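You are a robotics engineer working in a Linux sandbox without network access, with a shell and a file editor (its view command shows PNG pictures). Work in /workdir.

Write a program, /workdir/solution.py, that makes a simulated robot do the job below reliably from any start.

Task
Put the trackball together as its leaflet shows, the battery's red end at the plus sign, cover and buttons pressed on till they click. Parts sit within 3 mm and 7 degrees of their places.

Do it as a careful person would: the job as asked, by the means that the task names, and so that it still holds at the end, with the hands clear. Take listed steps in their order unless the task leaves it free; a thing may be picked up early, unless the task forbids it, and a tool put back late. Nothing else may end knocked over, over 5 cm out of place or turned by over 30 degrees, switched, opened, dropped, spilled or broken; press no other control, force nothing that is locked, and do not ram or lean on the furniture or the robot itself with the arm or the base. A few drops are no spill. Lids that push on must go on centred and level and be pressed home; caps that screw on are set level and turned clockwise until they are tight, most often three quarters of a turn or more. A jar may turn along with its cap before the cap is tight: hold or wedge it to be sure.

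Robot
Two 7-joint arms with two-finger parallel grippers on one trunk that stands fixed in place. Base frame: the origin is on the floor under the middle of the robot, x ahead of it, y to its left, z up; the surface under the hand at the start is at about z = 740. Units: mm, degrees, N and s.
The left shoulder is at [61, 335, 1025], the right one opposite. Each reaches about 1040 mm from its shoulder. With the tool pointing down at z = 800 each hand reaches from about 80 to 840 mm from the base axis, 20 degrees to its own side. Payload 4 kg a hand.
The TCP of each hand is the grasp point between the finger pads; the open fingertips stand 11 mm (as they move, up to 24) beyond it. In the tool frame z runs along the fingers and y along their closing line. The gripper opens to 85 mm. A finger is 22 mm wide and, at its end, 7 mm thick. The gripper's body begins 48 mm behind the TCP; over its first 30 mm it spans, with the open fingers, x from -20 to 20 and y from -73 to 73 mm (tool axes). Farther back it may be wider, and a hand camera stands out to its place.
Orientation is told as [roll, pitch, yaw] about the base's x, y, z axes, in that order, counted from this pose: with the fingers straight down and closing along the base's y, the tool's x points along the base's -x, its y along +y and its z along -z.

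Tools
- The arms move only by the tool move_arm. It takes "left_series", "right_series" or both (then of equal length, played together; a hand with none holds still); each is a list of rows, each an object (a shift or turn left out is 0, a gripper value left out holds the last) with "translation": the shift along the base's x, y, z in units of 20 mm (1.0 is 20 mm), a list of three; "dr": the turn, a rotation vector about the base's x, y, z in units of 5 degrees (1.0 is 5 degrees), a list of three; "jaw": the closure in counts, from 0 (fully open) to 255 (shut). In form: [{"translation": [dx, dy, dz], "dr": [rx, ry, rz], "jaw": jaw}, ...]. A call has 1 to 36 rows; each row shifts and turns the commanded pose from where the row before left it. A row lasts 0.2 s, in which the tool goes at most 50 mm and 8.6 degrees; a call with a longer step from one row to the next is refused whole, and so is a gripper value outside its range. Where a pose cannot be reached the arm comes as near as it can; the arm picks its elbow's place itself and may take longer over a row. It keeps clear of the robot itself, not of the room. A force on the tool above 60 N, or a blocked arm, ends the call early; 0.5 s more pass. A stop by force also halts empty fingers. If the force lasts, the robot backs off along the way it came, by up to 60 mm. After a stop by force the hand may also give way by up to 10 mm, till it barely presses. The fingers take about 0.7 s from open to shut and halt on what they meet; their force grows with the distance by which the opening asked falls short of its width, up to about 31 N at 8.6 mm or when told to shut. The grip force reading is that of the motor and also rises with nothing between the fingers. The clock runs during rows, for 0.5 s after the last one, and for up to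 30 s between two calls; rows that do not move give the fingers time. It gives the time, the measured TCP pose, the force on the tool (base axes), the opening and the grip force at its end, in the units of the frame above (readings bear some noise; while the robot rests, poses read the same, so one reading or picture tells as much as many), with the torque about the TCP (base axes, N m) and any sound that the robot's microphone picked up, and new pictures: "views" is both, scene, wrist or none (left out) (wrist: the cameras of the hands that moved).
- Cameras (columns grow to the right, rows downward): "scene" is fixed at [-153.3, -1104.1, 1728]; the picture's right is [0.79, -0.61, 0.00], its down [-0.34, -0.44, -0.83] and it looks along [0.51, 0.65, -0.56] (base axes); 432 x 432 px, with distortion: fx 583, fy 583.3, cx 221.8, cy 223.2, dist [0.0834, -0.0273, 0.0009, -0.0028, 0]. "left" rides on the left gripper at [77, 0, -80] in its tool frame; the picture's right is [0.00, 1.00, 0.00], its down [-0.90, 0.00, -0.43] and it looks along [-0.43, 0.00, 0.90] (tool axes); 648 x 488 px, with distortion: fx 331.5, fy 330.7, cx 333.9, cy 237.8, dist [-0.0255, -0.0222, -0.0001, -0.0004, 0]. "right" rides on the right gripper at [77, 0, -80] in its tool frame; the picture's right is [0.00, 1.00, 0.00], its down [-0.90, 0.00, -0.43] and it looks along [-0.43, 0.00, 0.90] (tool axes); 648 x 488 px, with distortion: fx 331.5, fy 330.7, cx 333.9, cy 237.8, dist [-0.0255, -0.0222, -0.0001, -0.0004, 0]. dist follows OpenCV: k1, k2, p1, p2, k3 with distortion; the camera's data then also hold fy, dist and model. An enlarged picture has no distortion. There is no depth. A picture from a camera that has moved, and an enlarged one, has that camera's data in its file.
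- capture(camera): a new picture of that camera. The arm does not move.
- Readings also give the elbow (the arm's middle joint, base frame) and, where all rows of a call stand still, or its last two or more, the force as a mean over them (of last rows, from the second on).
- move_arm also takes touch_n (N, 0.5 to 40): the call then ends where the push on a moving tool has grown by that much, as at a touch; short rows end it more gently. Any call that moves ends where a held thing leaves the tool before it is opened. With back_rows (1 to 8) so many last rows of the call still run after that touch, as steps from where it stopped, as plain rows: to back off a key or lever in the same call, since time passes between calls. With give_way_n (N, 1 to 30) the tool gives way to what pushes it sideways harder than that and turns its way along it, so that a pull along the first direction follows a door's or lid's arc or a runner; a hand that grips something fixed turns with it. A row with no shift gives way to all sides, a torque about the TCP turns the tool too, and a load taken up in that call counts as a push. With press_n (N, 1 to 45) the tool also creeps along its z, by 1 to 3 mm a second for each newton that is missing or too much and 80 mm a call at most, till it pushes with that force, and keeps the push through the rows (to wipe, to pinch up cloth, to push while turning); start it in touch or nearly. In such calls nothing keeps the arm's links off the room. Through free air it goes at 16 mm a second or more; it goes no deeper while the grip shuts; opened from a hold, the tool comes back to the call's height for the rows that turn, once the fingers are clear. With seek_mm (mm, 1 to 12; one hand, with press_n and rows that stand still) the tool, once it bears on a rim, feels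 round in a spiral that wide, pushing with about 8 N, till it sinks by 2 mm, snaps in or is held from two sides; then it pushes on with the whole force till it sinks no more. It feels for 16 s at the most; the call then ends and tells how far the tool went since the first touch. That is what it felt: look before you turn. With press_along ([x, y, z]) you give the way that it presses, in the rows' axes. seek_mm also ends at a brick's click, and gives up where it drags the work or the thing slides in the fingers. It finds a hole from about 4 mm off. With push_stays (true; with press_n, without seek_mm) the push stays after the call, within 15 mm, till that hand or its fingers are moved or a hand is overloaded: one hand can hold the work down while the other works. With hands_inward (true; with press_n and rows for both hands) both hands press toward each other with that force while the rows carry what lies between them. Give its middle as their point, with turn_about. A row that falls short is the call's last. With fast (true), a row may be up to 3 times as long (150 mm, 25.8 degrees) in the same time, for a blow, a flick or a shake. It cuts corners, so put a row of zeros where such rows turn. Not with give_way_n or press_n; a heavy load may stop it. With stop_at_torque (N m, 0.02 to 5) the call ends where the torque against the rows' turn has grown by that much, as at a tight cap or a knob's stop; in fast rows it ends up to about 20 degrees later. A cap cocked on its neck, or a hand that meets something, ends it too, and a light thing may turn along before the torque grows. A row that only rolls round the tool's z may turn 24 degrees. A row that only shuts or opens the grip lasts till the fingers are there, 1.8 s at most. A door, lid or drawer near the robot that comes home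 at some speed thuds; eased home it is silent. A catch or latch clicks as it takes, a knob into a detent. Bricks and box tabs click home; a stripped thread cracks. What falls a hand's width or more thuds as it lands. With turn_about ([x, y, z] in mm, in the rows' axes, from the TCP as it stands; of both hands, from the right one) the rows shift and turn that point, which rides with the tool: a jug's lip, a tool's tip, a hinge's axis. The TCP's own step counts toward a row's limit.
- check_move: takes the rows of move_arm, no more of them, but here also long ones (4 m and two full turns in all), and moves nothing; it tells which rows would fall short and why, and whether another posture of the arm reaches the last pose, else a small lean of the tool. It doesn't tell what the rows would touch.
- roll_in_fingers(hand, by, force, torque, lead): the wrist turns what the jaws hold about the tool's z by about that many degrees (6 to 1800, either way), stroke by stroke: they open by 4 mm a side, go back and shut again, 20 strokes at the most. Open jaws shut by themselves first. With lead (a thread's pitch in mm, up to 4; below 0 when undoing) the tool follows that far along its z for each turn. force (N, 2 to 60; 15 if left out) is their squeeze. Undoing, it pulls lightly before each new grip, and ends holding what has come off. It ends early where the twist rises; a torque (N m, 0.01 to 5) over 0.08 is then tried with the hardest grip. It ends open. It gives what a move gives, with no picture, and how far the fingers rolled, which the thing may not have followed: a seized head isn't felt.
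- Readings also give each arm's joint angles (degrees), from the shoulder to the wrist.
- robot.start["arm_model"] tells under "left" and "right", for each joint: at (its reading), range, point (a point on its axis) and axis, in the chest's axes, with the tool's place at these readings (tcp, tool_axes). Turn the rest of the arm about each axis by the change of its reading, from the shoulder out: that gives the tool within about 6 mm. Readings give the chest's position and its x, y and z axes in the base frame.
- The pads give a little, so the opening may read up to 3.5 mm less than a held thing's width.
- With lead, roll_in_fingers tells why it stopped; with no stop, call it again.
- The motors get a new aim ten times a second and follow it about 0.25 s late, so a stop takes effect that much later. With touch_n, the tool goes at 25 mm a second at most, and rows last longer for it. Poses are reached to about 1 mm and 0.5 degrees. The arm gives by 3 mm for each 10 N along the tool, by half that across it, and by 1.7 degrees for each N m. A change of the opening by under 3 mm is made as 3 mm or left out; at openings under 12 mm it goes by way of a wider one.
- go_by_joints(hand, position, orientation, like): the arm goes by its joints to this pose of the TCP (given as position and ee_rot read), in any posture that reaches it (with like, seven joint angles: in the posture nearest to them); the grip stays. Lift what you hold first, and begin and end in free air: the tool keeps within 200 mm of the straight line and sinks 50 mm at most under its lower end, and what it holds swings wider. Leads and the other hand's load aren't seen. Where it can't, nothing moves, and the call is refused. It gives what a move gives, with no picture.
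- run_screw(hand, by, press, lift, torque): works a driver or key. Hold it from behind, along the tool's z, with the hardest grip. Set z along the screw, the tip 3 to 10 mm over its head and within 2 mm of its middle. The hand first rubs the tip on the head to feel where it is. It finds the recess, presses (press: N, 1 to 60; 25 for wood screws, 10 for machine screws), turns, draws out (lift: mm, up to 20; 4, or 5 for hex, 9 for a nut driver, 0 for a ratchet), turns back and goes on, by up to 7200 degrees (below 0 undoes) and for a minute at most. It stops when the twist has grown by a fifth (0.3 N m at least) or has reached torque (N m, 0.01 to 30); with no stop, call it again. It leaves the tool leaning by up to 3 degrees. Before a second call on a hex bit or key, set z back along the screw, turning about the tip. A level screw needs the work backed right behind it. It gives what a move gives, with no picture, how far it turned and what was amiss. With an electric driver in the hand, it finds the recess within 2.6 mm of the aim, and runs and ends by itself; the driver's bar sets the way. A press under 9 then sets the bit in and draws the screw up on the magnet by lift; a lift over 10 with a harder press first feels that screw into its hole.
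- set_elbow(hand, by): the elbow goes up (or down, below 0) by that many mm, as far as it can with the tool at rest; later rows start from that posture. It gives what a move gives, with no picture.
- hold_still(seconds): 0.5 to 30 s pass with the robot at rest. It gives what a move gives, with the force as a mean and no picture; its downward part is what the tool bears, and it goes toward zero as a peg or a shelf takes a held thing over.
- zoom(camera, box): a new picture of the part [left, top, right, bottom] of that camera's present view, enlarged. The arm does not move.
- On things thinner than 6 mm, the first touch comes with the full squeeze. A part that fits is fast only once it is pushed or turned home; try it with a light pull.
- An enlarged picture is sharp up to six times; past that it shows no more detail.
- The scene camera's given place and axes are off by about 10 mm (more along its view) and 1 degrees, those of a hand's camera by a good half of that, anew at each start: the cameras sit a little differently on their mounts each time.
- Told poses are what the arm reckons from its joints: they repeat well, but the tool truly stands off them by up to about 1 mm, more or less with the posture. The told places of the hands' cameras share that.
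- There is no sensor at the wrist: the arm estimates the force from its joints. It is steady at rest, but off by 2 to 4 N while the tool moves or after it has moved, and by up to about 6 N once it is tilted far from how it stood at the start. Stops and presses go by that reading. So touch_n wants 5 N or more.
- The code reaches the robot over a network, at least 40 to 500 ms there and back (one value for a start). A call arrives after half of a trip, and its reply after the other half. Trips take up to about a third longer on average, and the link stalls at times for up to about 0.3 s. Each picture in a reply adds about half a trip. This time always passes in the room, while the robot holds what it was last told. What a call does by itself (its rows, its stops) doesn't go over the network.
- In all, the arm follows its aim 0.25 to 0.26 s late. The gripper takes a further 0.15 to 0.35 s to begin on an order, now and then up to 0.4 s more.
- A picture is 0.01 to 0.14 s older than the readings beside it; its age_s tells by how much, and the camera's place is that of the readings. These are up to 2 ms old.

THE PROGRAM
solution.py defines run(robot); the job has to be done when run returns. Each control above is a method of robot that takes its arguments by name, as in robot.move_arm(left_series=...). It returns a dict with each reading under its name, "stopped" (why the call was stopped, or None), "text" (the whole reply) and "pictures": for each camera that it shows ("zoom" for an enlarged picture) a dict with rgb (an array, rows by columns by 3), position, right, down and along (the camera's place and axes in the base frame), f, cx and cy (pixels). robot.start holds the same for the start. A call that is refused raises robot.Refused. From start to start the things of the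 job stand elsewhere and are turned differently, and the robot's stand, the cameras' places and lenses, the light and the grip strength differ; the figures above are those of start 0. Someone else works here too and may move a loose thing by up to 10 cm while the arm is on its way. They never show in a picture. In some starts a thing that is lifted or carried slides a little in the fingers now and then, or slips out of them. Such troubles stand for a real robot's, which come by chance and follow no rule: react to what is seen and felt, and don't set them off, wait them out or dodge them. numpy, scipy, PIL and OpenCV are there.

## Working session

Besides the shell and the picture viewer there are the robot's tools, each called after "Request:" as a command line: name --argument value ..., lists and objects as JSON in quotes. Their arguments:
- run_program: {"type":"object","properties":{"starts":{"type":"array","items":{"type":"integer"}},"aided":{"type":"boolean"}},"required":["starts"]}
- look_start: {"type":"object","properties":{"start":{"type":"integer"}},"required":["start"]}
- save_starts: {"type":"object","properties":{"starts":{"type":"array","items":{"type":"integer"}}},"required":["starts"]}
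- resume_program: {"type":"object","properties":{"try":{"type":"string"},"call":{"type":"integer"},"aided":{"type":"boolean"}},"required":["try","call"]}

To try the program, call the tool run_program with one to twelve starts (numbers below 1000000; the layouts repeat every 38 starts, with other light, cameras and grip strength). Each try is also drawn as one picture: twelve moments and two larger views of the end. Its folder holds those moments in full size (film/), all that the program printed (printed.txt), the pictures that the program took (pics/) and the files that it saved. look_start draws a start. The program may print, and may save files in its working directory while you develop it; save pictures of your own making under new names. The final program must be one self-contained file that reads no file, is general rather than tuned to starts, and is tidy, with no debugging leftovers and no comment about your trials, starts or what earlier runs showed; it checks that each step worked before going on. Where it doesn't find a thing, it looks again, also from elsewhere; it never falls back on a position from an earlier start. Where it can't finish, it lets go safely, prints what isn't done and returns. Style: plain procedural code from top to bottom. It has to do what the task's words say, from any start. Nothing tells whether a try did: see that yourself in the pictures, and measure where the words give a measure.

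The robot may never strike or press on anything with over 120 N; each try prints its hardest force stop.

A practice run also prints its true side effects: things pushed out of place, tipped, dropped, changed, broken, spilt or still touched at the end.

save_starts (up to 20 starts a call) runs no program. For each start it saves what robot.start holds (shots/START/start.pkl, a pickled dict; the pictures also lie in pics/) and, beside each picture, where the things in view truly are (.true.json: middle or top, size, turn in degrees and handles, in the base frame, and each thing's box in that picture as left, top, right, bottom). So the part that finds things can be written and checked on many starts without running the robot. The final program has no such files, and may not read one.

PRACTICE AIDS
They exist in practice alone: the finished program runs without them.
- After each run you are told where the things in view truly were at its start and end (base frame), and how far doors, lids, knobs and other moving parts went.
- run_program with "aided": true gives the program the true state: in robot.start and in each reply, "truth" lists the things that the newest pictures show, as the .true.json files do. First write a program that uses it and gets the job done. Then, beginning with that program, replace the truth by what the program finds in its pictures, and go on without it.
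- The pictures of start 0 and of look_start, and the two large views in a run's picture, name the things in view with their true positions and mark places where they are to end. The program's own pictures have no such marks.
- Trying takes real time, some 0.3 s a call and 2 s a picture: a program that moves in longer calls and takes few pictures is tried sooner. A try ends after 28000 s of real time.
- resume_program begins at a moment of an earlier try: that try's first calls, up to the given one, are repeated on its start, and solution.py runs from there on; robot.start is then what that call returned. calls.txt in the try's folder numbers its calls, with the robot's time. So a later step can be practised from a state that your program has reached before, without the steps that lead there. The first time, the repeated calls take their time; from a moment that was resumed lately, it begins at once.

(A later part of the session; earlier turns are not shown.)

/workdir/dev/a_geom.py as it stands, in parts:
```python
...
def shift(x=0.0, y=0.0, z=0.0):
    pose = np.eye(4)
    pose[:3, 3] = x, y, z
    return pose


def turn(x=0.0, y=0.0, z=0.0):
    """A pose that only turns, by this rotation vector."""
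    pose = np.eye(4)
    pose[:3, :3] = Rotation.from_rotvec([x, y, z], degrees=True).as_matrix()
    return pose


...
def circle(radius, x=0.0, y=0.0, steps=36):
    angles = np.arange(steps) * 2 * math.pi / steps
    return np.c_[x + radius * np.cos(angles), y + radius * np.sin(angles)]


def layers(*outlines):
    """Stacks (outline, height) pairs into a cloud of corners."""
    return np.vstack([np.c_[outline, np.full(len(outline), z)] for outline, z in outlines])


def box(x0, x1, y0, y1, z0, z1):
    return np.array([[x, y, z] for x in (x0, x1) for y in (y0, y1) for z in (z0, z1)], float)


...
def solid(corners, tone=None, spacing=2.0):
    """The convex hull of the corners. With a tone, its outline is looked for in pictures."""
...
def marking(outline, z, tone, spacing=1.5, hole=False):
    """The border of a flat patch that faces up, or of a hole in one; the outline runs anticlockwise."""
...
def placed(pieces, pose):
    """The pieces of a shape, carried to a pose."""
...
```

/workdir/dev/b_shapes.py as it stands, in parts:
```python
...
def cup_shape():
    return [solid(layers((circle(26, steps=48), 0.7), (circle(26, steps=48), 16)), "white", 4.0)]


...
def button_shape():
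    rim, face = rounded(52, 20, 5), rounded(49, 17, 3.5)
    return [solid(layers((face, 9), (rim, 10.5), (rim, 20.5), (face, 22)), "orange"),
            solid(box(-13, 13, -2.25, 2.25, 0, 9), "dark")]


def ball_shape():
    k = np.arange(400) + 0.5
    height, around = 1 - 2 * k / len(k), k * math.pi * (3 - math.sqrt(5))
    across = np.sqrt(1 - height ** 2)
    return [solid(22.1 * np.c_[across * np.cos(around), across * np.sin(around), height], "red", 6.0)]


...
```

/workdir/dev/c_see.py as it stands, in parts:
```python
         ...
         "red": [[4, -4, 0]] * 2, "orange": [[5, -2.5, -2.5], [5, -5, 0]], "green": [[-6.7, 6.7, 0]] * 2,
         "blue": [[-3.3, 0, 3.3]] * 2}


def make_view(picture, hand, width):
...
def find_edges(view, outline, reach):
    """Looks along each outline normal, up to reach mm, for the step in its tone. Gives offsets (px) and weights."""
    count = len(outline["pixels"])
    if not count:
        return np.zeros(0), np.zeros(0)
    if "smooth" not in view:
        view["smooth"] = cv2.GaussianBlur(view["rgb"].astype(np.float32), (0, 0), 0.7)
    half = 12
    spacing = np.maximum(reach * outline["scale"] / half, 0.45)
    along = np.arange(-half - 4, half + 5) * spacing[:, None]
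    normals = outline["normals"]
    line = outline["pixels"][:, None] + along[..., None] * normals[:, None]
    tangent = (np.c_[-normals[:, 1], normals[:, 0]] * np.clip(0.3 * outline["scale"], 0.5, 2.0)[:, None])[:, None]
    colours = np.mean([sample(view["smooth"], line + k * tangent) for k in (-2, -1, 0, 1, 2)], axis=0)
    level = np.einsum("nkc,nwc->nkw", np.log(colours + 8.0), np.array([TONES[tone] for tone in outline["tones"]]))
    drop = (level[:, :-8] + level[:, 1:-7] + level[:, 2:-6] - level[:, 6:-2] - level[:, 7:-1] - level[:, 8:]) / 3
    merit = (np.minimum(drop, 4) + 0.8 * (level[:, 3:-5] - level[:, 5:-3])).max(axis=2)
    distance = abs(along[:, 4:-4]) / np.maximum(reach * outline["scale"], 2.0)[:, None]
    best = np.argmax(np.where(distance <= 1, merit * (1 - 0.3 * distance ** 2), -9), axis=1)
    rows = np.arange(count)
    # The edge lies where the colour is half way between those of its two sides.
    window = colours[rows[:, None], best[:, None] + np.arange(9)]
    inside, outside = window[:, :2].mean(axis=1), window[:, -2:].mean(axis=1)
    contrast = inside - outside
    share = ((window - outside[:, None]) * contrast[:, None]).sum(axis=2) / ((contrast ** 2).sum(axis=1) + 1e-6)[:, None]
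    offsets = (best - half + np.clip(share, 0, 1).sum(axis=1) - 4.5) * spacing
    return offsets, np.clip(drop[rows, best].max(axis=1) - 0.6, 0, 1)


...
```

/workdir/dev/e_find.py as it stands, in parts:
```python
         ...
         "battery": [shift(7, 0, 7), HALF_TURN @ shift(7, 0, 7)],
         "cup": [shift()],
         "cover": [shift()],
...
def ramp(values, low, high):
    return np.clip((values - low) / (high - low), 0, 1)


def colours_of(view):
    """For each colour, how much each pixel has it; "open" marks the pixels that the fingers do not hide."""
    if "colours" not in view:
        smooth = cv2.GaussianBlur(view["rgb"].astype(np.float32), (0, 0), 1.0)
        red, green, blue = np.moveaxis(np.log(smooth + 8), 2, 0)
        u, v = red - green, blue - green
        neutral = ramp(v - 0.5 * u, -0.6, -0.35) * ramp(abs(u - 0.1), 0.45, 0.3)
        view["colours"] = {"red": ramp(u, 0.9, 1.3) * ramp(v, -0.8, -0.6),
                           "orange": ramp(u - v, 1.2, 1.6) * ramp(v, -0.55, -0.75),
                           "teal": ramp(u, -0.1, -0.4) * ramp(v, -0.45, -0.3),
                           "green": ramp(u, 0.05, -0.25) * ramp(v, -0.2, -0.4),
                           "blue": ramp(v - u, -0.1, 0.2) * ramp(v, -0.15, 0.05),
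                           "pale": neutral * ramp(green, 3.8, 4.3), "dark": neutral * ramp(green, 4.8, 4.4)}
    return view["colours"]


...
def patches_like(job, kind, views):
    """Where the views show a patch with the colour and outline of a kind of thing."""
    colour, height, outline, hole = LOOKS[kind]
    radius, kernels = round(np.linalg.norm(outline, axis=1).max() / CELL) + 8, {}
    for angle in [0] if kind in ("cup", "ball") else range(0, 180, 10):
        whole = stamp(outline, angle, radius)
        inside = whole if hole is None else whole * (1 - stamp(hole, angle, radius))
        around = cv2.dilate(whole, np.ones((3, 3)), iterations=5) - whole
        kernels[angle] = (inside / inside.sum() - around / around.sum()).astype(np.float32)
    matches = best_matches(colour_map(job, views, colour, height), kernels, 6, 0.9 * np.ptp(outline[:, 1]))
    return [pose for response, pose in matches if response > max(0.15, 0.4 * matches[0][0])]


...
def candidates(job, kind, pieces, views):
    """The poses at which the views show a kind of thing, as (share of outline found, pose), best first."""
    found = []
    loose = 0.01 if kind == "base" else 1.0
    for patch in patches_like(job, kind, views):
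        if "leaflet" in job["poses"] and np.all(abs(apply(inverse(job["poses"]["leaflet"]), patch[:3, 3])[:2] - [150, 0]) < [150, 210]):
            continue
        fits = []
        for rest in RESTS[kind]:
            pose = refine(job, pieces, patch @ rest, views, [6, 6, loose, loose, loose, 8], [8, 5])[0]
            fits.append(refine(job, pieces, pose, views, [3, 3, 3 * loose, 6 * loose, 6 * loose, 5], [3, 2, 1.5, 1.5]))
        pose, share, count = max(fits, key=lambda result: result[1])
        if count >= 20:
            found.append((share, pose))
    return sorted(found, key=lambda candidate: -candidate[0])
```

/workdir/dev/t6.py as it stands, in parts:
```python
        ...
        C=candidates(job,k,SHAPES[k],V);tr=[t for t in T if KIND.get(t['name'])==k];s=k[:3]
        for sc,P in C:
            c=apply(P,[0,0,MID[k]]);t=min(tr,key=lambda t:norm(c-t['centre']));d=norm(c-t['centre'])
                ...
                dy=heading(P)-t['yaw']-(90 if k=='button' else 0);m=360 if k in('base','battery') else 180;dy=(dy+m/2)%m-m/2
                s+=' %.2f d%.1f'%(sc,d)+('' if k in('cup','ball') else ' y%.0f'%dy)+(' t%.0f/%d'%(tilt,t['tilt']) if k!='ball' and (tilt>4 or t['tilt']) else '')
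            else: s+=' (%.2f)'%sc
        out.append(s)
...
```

View /tmp/m.png

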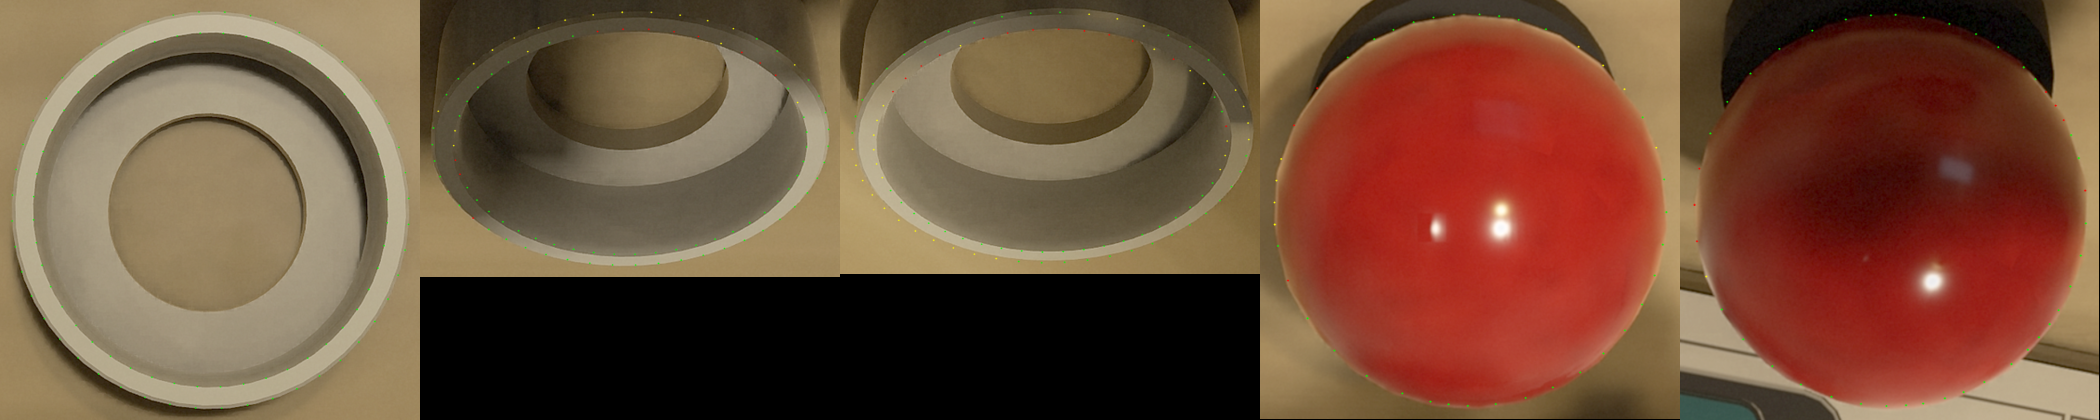

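```bash
cd /workdir/dev && python3 - <<'E'
p='b_shapes.py';s=open(p).read()
s=s.replace('''    return [solid(layers((circle(26, steps=48), 0.7), (circle(26, steps=48), 16)), "white", 4.0)]
''','''    outside = circle(26, steps=48)
    faces = [[marking(outside, 0, "white", 4.0), marking(circle(inner), 0, tone, 4.0, hole=True)]
             for inner, tone in ((23.2, "light"), (14, "white"))]
    return [solid(layers((outside, 0), (outside, 15.8)))] + placed(faces[0], shift(z=15.8)) + placed(faces[1], turn(x=180))
''')
s=s.replace('''def ball_shape():
''','''def ball_shape():
    """The ball's red part: its very rim mirrors the table."""
''').replace("22.1 * np.c_","21.2 * np.c_")
s=s.replace("box(-13, 13, -2.25, 2.25, 0, 9)","box(-13, 13, -2, 2, 0, 9)")
open(p,'w').write(s)
p='c_see.py';s=open(p).read()
s=s.replace('''         "blue": [[-3.3, 0, 3.3]] * 2}
''','''         "blue": [[-3.3, 0, 3.3]] * 2}
STILL_COLOURED = {"red": 4.0, "orange": 5.3, "green": 1.5, "blue": 0.4}  # above this level the colour has not ended
''')
old=s[s.index('    drop = (level[:, :-8]'):s.index("    distance = abs(along[:, 4:-4])")]
new='''    before, beyond = (level[:, :-8] + level[:, 1:-7] + level[:, 2:-6]) / 3, (level[:, 6:-2] + level[:, 7:-1] + level[:, 8:]) / 3
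    ended = level[:, 8:, :1] < np.array([STILL_COLOURED.get(tone, np.inf) for tone in outline["tones"]])[:, None, None]
    drop = (before - beyond) * ended
    merit = (np.minimum(drop, 4) + 0.8 * (level[:, 3:-5] - level[:, 5:-3]) * ended).max(axis=2)
'''
s=s.replace(old,new)
open(p,'w').write(s)
p='e_find.py';s=open(p).read()
s=s.replace('''        u, v = red - green, blue - green
        neutral = ramp(v - 0.5 * u, -0.6, -0.35)''','''        u, v = red - green, blue - green
        wood = (abs(u - 0.24) < 0.12) & (abs(v + 0.52) < 0.16) & (green > 4.2)
        if wood.mean() > 0.05:
            u, v = u - np.median(u[wood]) + 0.24, v - np.median(v[wood]) - 0.52
        neutral = ramp(v - 0.5 * u, -0.58, -0.4)''')
s=s.replace('''"cup": [shift()],''','''"cup": [shift(), shift(z=16) @ turn(x=180)],''')
s=s.replace("kernels, 6, 0.9 * np.ptp(outline[:, 1]))","kernels, 8, 0.9 * np.ptp(outline[:, 1]))")
s=s.replace("    return [pose for response, pose in matches if response > max(0.15, 0.4 * matches[0][0])]","    return [(response, pose) for response, pose in matches if response > max(0.15, 0.4 * matches[0][0])]")
s=s.replace("for patch in patches_like","for response, patch in patches_like").replace("found.append((share, pose))","found.append((share, pose, response))")
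open(p,'w').write(s)
p='t6.py';s=open(p).read()
s=s.replace("for sc,P in C:","for sc,P,rs in C:\n            if sc<0.35: continue").replace("' %.2f d%.1f'%(sc,d)","' %.2f/%.1f d%.1f'%(sc,rs,d)").replace("' (%.2f)'%sc","' (%.2f/%.1f)'%(sc,rs)")
open(p,'w').write(s)
E
python3 t6.py
```

```text
start0 leaf [  0. -13.] 0|bas 0.88/0.9 d0.7 y0|sen 0.90/0.7 d1.8 y-1|bat 0.84/0.8 d2.8 y3 0.83/0.5 d2.8 y2 0.83/0.5 d2.9 y3|cup 0.89/0.6 d1.0|cov 0.90/0.8 d1.6 y0 (0.46/0.5) (0.45/0.4) (0.36/0.4)|but 0.92/0.9 d0.9 y0 t8/0 0.87/0.8 d1.3 y-1 t5/0 0.69/0.5 d4.1 y-0 t69/0 0.64/0.5 d6.5 y0 t71/0 0.59/0.5 d9.6 y-0 (0.55/0.6) (0.47/0.5)|bal 0.97/0.8 d7.0 (0.42/0.8) 6.3
start13 leaf [  0. -12.] 0|bas 0.86/0.9 d1.4 y-0|sen 0.79/0.6 d1.5 y-0|bat 0.81/0.4 d1.5 y1 0.81/0.7 d1.6 y1 0.54/0.5 d4.4 y-1|cup 0.81/0.8 d1.9|cov 0.83/0.9 d3.6 y-1|but 0.90/0.9 d1.3 y-0 0.87/0.8 d2.8 y-0 t4/0 0.76/0.5 d4.3 y0 t66/0 (0.43/0.5) (0.42/0.5) (0.38/0.5) (0.37/0.5)|bal 0.79/0.8 d2.3 (0.36/0.7) 5.0
start10 leaf [  2. -11.] 0|bas 0.86/0.9 d1.0 y0|sen 0.84/0.7 d1.7 y0|bat 0.92/0.8 d1.5 y0 t5/0 0.60/0.4 d14.1 y-179 (0.39/0.5)|cup 0.92/0.7 d1.1|cov 0.87/0.9 d2.5 y-0 t5/0 0.37/0.4 d23.2 y-0 t6/0|but 0.84/0.6 d1.0 y41 t90/90 0.81/0.5 d1.1 y-9 t91/90 (0.47/0.5) (0.40/0.4) (0.39/0.4) (0.35/0.6)|bal 0.80/0.8 d0.7 (0.45/0.8) 5.0
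start17 leaf [1. 8.] 0|bas 0.89/0.9 d0.6 y0|sen 0.88/0.6 d2.6 y0|bat 0.86/0.7 d1.5 y1 0.84/0.5 d1.5 y1 (0.40/0.4) (0.35/0.5)|cup 0.93/0.8 d0.5|cov 0.95/0.9 d3.0 y-0 (0.55/0.6) 0.47/0.4 d21.8 y0 (0.38/0.4)|but 0.95/0.8 d1.5 y2 t10/0 0.80/0.7 d2.6 y0 0.77/0.4 d1.7 y1 t9/0 (0.54/0.5) (0.51/0.5) 0.50/0.4 d10.2 y2 t9/0 (0.45/0.6)|bal 0.86/0.8 d1.4 (0.35/0.8) 5.3
start19 leaf [ 0. -6.] 0|bas 0.89/0.9 d1.3 y-0|sen 0.83/0.6 d3.8 y-0|bat 0.84/0.8 d2.2 y-0 0.83/0.5 d2.3 y-0 (0.37/0.3)|cup 0.93/0.8 d1.5|cov 0.80/0.8 d3.9 y0 t6/0|but 0.89/0.8 d2.2 y-1 0.89/0.8 d2.4 y0 t5/0 (0.51/0.5) (0.48/0.5) (0.44/0.5) (0.41/0.6) (0.36/0.5) (0.35/0.5)|bal 0.82/0.8 d2.0 4.7
start2 leaf [0. 6.] 0|bas 0.89/0.9 d1.4 y0|sen 0.84/0.6 d2.3 y-0|bat 0.88/0.8 d1.8 y0 0.87/0.5 d1.8 y0 0.75/0.4 d2.5 y1 (0.45/0.4) (0.37/0.5)|cup 0.81/0.8 d2.0|cov 0.94/0.9 d2.8 y0 (0.53/0.7) 0.45/0.4 d22.7 y1 t5/0 (0.40/0.4)|but 0.86/0.9 d2.1 y-1 0.80/0.9 d2.2 y-1 (0.54/0.5) (0.52/0.5) (0.48/0.6) 0.43/0.5 d6.6 y-1 t5/0 0.42/0.5 d8.1 y-0 t5/0|bal 0.94/0.8 d0.8 5.4
start22 leaf [  0. -10.] 0|bas 0.80/0.9 d1.2 y-0|sen 0.74/0.6 d2.8 y-0|bat 0.71/0.8 d1.6 y4 t6/0 0.61/0.5 d1.8 y2 (0.44/0.4) (0.41/0.7)|cup 0.69/0.7 d0.8|cov 0.87/0.9 d3.4 y0 0.42/0.4 d23.3 y-0|but 0.81/0.9 d2.5 y0 t5/0 0.75/0.6 d2.5 y-0 t91/90 (0.45/0.4) 0.44/0.5 d3.6 y0 t96/0 (0.42/0.4) 0.40/0.4 d8.4 y1 t4/0 (0.40/0.4) (0.36/0.4)|bal 0.83/0.8 d0.7 (0.49/0.8) 5.4
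start23 leaf [  1. -10.] 0|bas 0.76/0.9 d0.9 y0|sen 0.83/0.6 d0.9 y-1 t4/0|bat 0.68/0.7 d1.4 y0 0.67/0.5 d1.6 y0 0.42/0.4 d6.1 y-0|cup 0.73/0.6 d1.0|cov 0.84/0.9 d3.8 y0 0.45/0.4 d23.2 y0 t4/0 0.40/0.4 d24.0 y1 t5/0|but 0.85/0.8 d1.1 y-1 t4/0 0.82/0.9 d1.4 y-1 t4/0 (0.51/0.5) (0.45/0.5) (0.44/0.5) (0.42/0.6) (0.37/0.5) 0.37/0.5 d10.2 y-0 t6/0|bal 0.79/0.8 d1.1 4.9
start25 leaf [ 2. -6.] 0|bas 0.89/0.9 d1.2 y-0|sen 0.86/0.7 d1.0 y-0 t5/0|bat 0.90/0.5 d1.3 y-2 0.89/0.8 d1.2 y-2 (0.54/0.5) (0.43/0.6) (0.41/0.5) 0.37/0.5 d11.0 y-2|cup 0.85/0.7 d0.7|cov 0.88/0.9 d2.0 y1 (0.64/0.5) 0.43/0.4 d21.6 y0 t5/0 0.43/0.4 d23.8 y1 t5/0 (0.35/0.4)|but 0.93/0.8 d2.5 y2 t9/0 0.92/0.9 d1.2 y1 0.60/0.5 d4.2 y0|bal 0.93/0.8 d1.9 (0.51/0.8) 4.9
start29 leaf [ 0. -8.] 0|bas 0.94/0.9 d0.5 y0|sen 0.93/0.6 d1.9 y-0|bat 0.93/0.7 d1.9 y-0 (0.41/0.4) 0.40/0.4 d8.2 y-0 (0.36/0.3)|cup 0.96/0.7 d1.2|cov 0.96/0.9 d2.1 y0 (0.44/0.4)|but 0.89/0.8 d1.3 y-1 t6/0 0.83/0.9 d1.3 y-0 t7/0 (0.53/0.5) (0.50/0.5) (0.45/0.5) (0.42/0.6) (0.40/0.5) 0.38/0.5 d9.9 y-0 t7/0|bal 0.92/0.8 d1.5 5.3
start5 leaf [ 1. -9.] 0|bas 0.87/0.9 d1.2 y0|sen 0.85/0.6 d1.3 y-0 t5/0|bat 0.77/0.5 d1.7 y1 0.76/0.4 d1.3 y2 0.76/0.8 d1.7 y1 (0.40/0.4) (0.39/0.7)|cup 0.90/0.7 d0.8|cov 0.95/0.9 d3.5 y0 (0.43/0.4)|but 0.87/0.9 d1.3 y1 0.85/0.9 d1.9 y-0 0.48/0.4 d9.4 y0 t5/0 0.47/0.4 d9.5 y0 0.45/0.5 d8.9 y1 0.44/0.4 d10.8 y-0 (0.43/0.4)|bal 0.82/0.8 d1.7 (0.50/0.9) 5.2
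start6 leaf [  0. -10.] 0|bas 0.84/0.9 d0.7 y-0|sen 0.86/0.6 d1.6 y-0|bat 0.75/0.4 d1.3 y1 0.75/0.7 d1.3 y1 0.58/0.4 d6.3 y-0 (0.36/0.7)|cup 0.83/0.7 d1.2|cov 0.93/0.8 d2.5 y-0 (0.39/0.3)|but 0.90/0.9 d2.1 y0 0.89/0.9 d1.4 y-0 t19/19 0.67/0.5 d4.9 y-3 t72/19 0.58/0.5 d5.1 y0 0.51/0.5 d5.4 y0 0.45/0.5 d13.5 y-4 t5/19 (0.43/0.5) (0.38/0.5)|bal 0.78/0.8 d1.8 (0.50/0.8) 5.4
start7 leaf [ 0. -8.] 0|bas 0.88/0.9 d0.6 y0|sen 0.88/0.6 d2.1 y0|bat 0.74/0.4 d1.4 y0 0.73/0.7 d1.4 y0 0.51/0.4 d10.0 y-1 (0.49/0.5) (0.49/0.4)|cup 0.85/0.7 d0.5|cov 0.89/0.8 d4.2 y-0 (0.65/0.5) (0.55/0.5) 0.43/0.4 d24.0 y0 t4/0 (0.38/0.4)|but 0.90/0.8 d1.7 y-1 t5/0 0.88/0.8 d1.3 y-1 t4/0 (0.55/0.5) (0.53/0.5) (0.40/0.5) (0.39/0.6) (0.38/0.5)|bal 0.92/0.8 d1.0 (0.45/0.8) 5.0
start9 leaf [ 0. 10.] 0|bas 0.86/0.9 d0.8 y0|sen 0.82/0.7 d1.7 y-0 t4/0|bat 0.74/0.4 d1.8 y-0 0.74/0.7 d1.8 y-0 (0.48/0.4) (0.47/0.5) 0.39/0.4 d10.6 y-1|cup 0.81/0.7 d1.8|cov 0.81/0.9 d2.7 y-1 (0.45/0.4)|but 0.89/0.8 d2.6 y0 0.80/0.9 d2.1 y-1 (0.45/0.6) (0.45/0.5) (0.41/0.5) (0.40/0.6)|bal 0.89/0.8 d2.5 5.0
```

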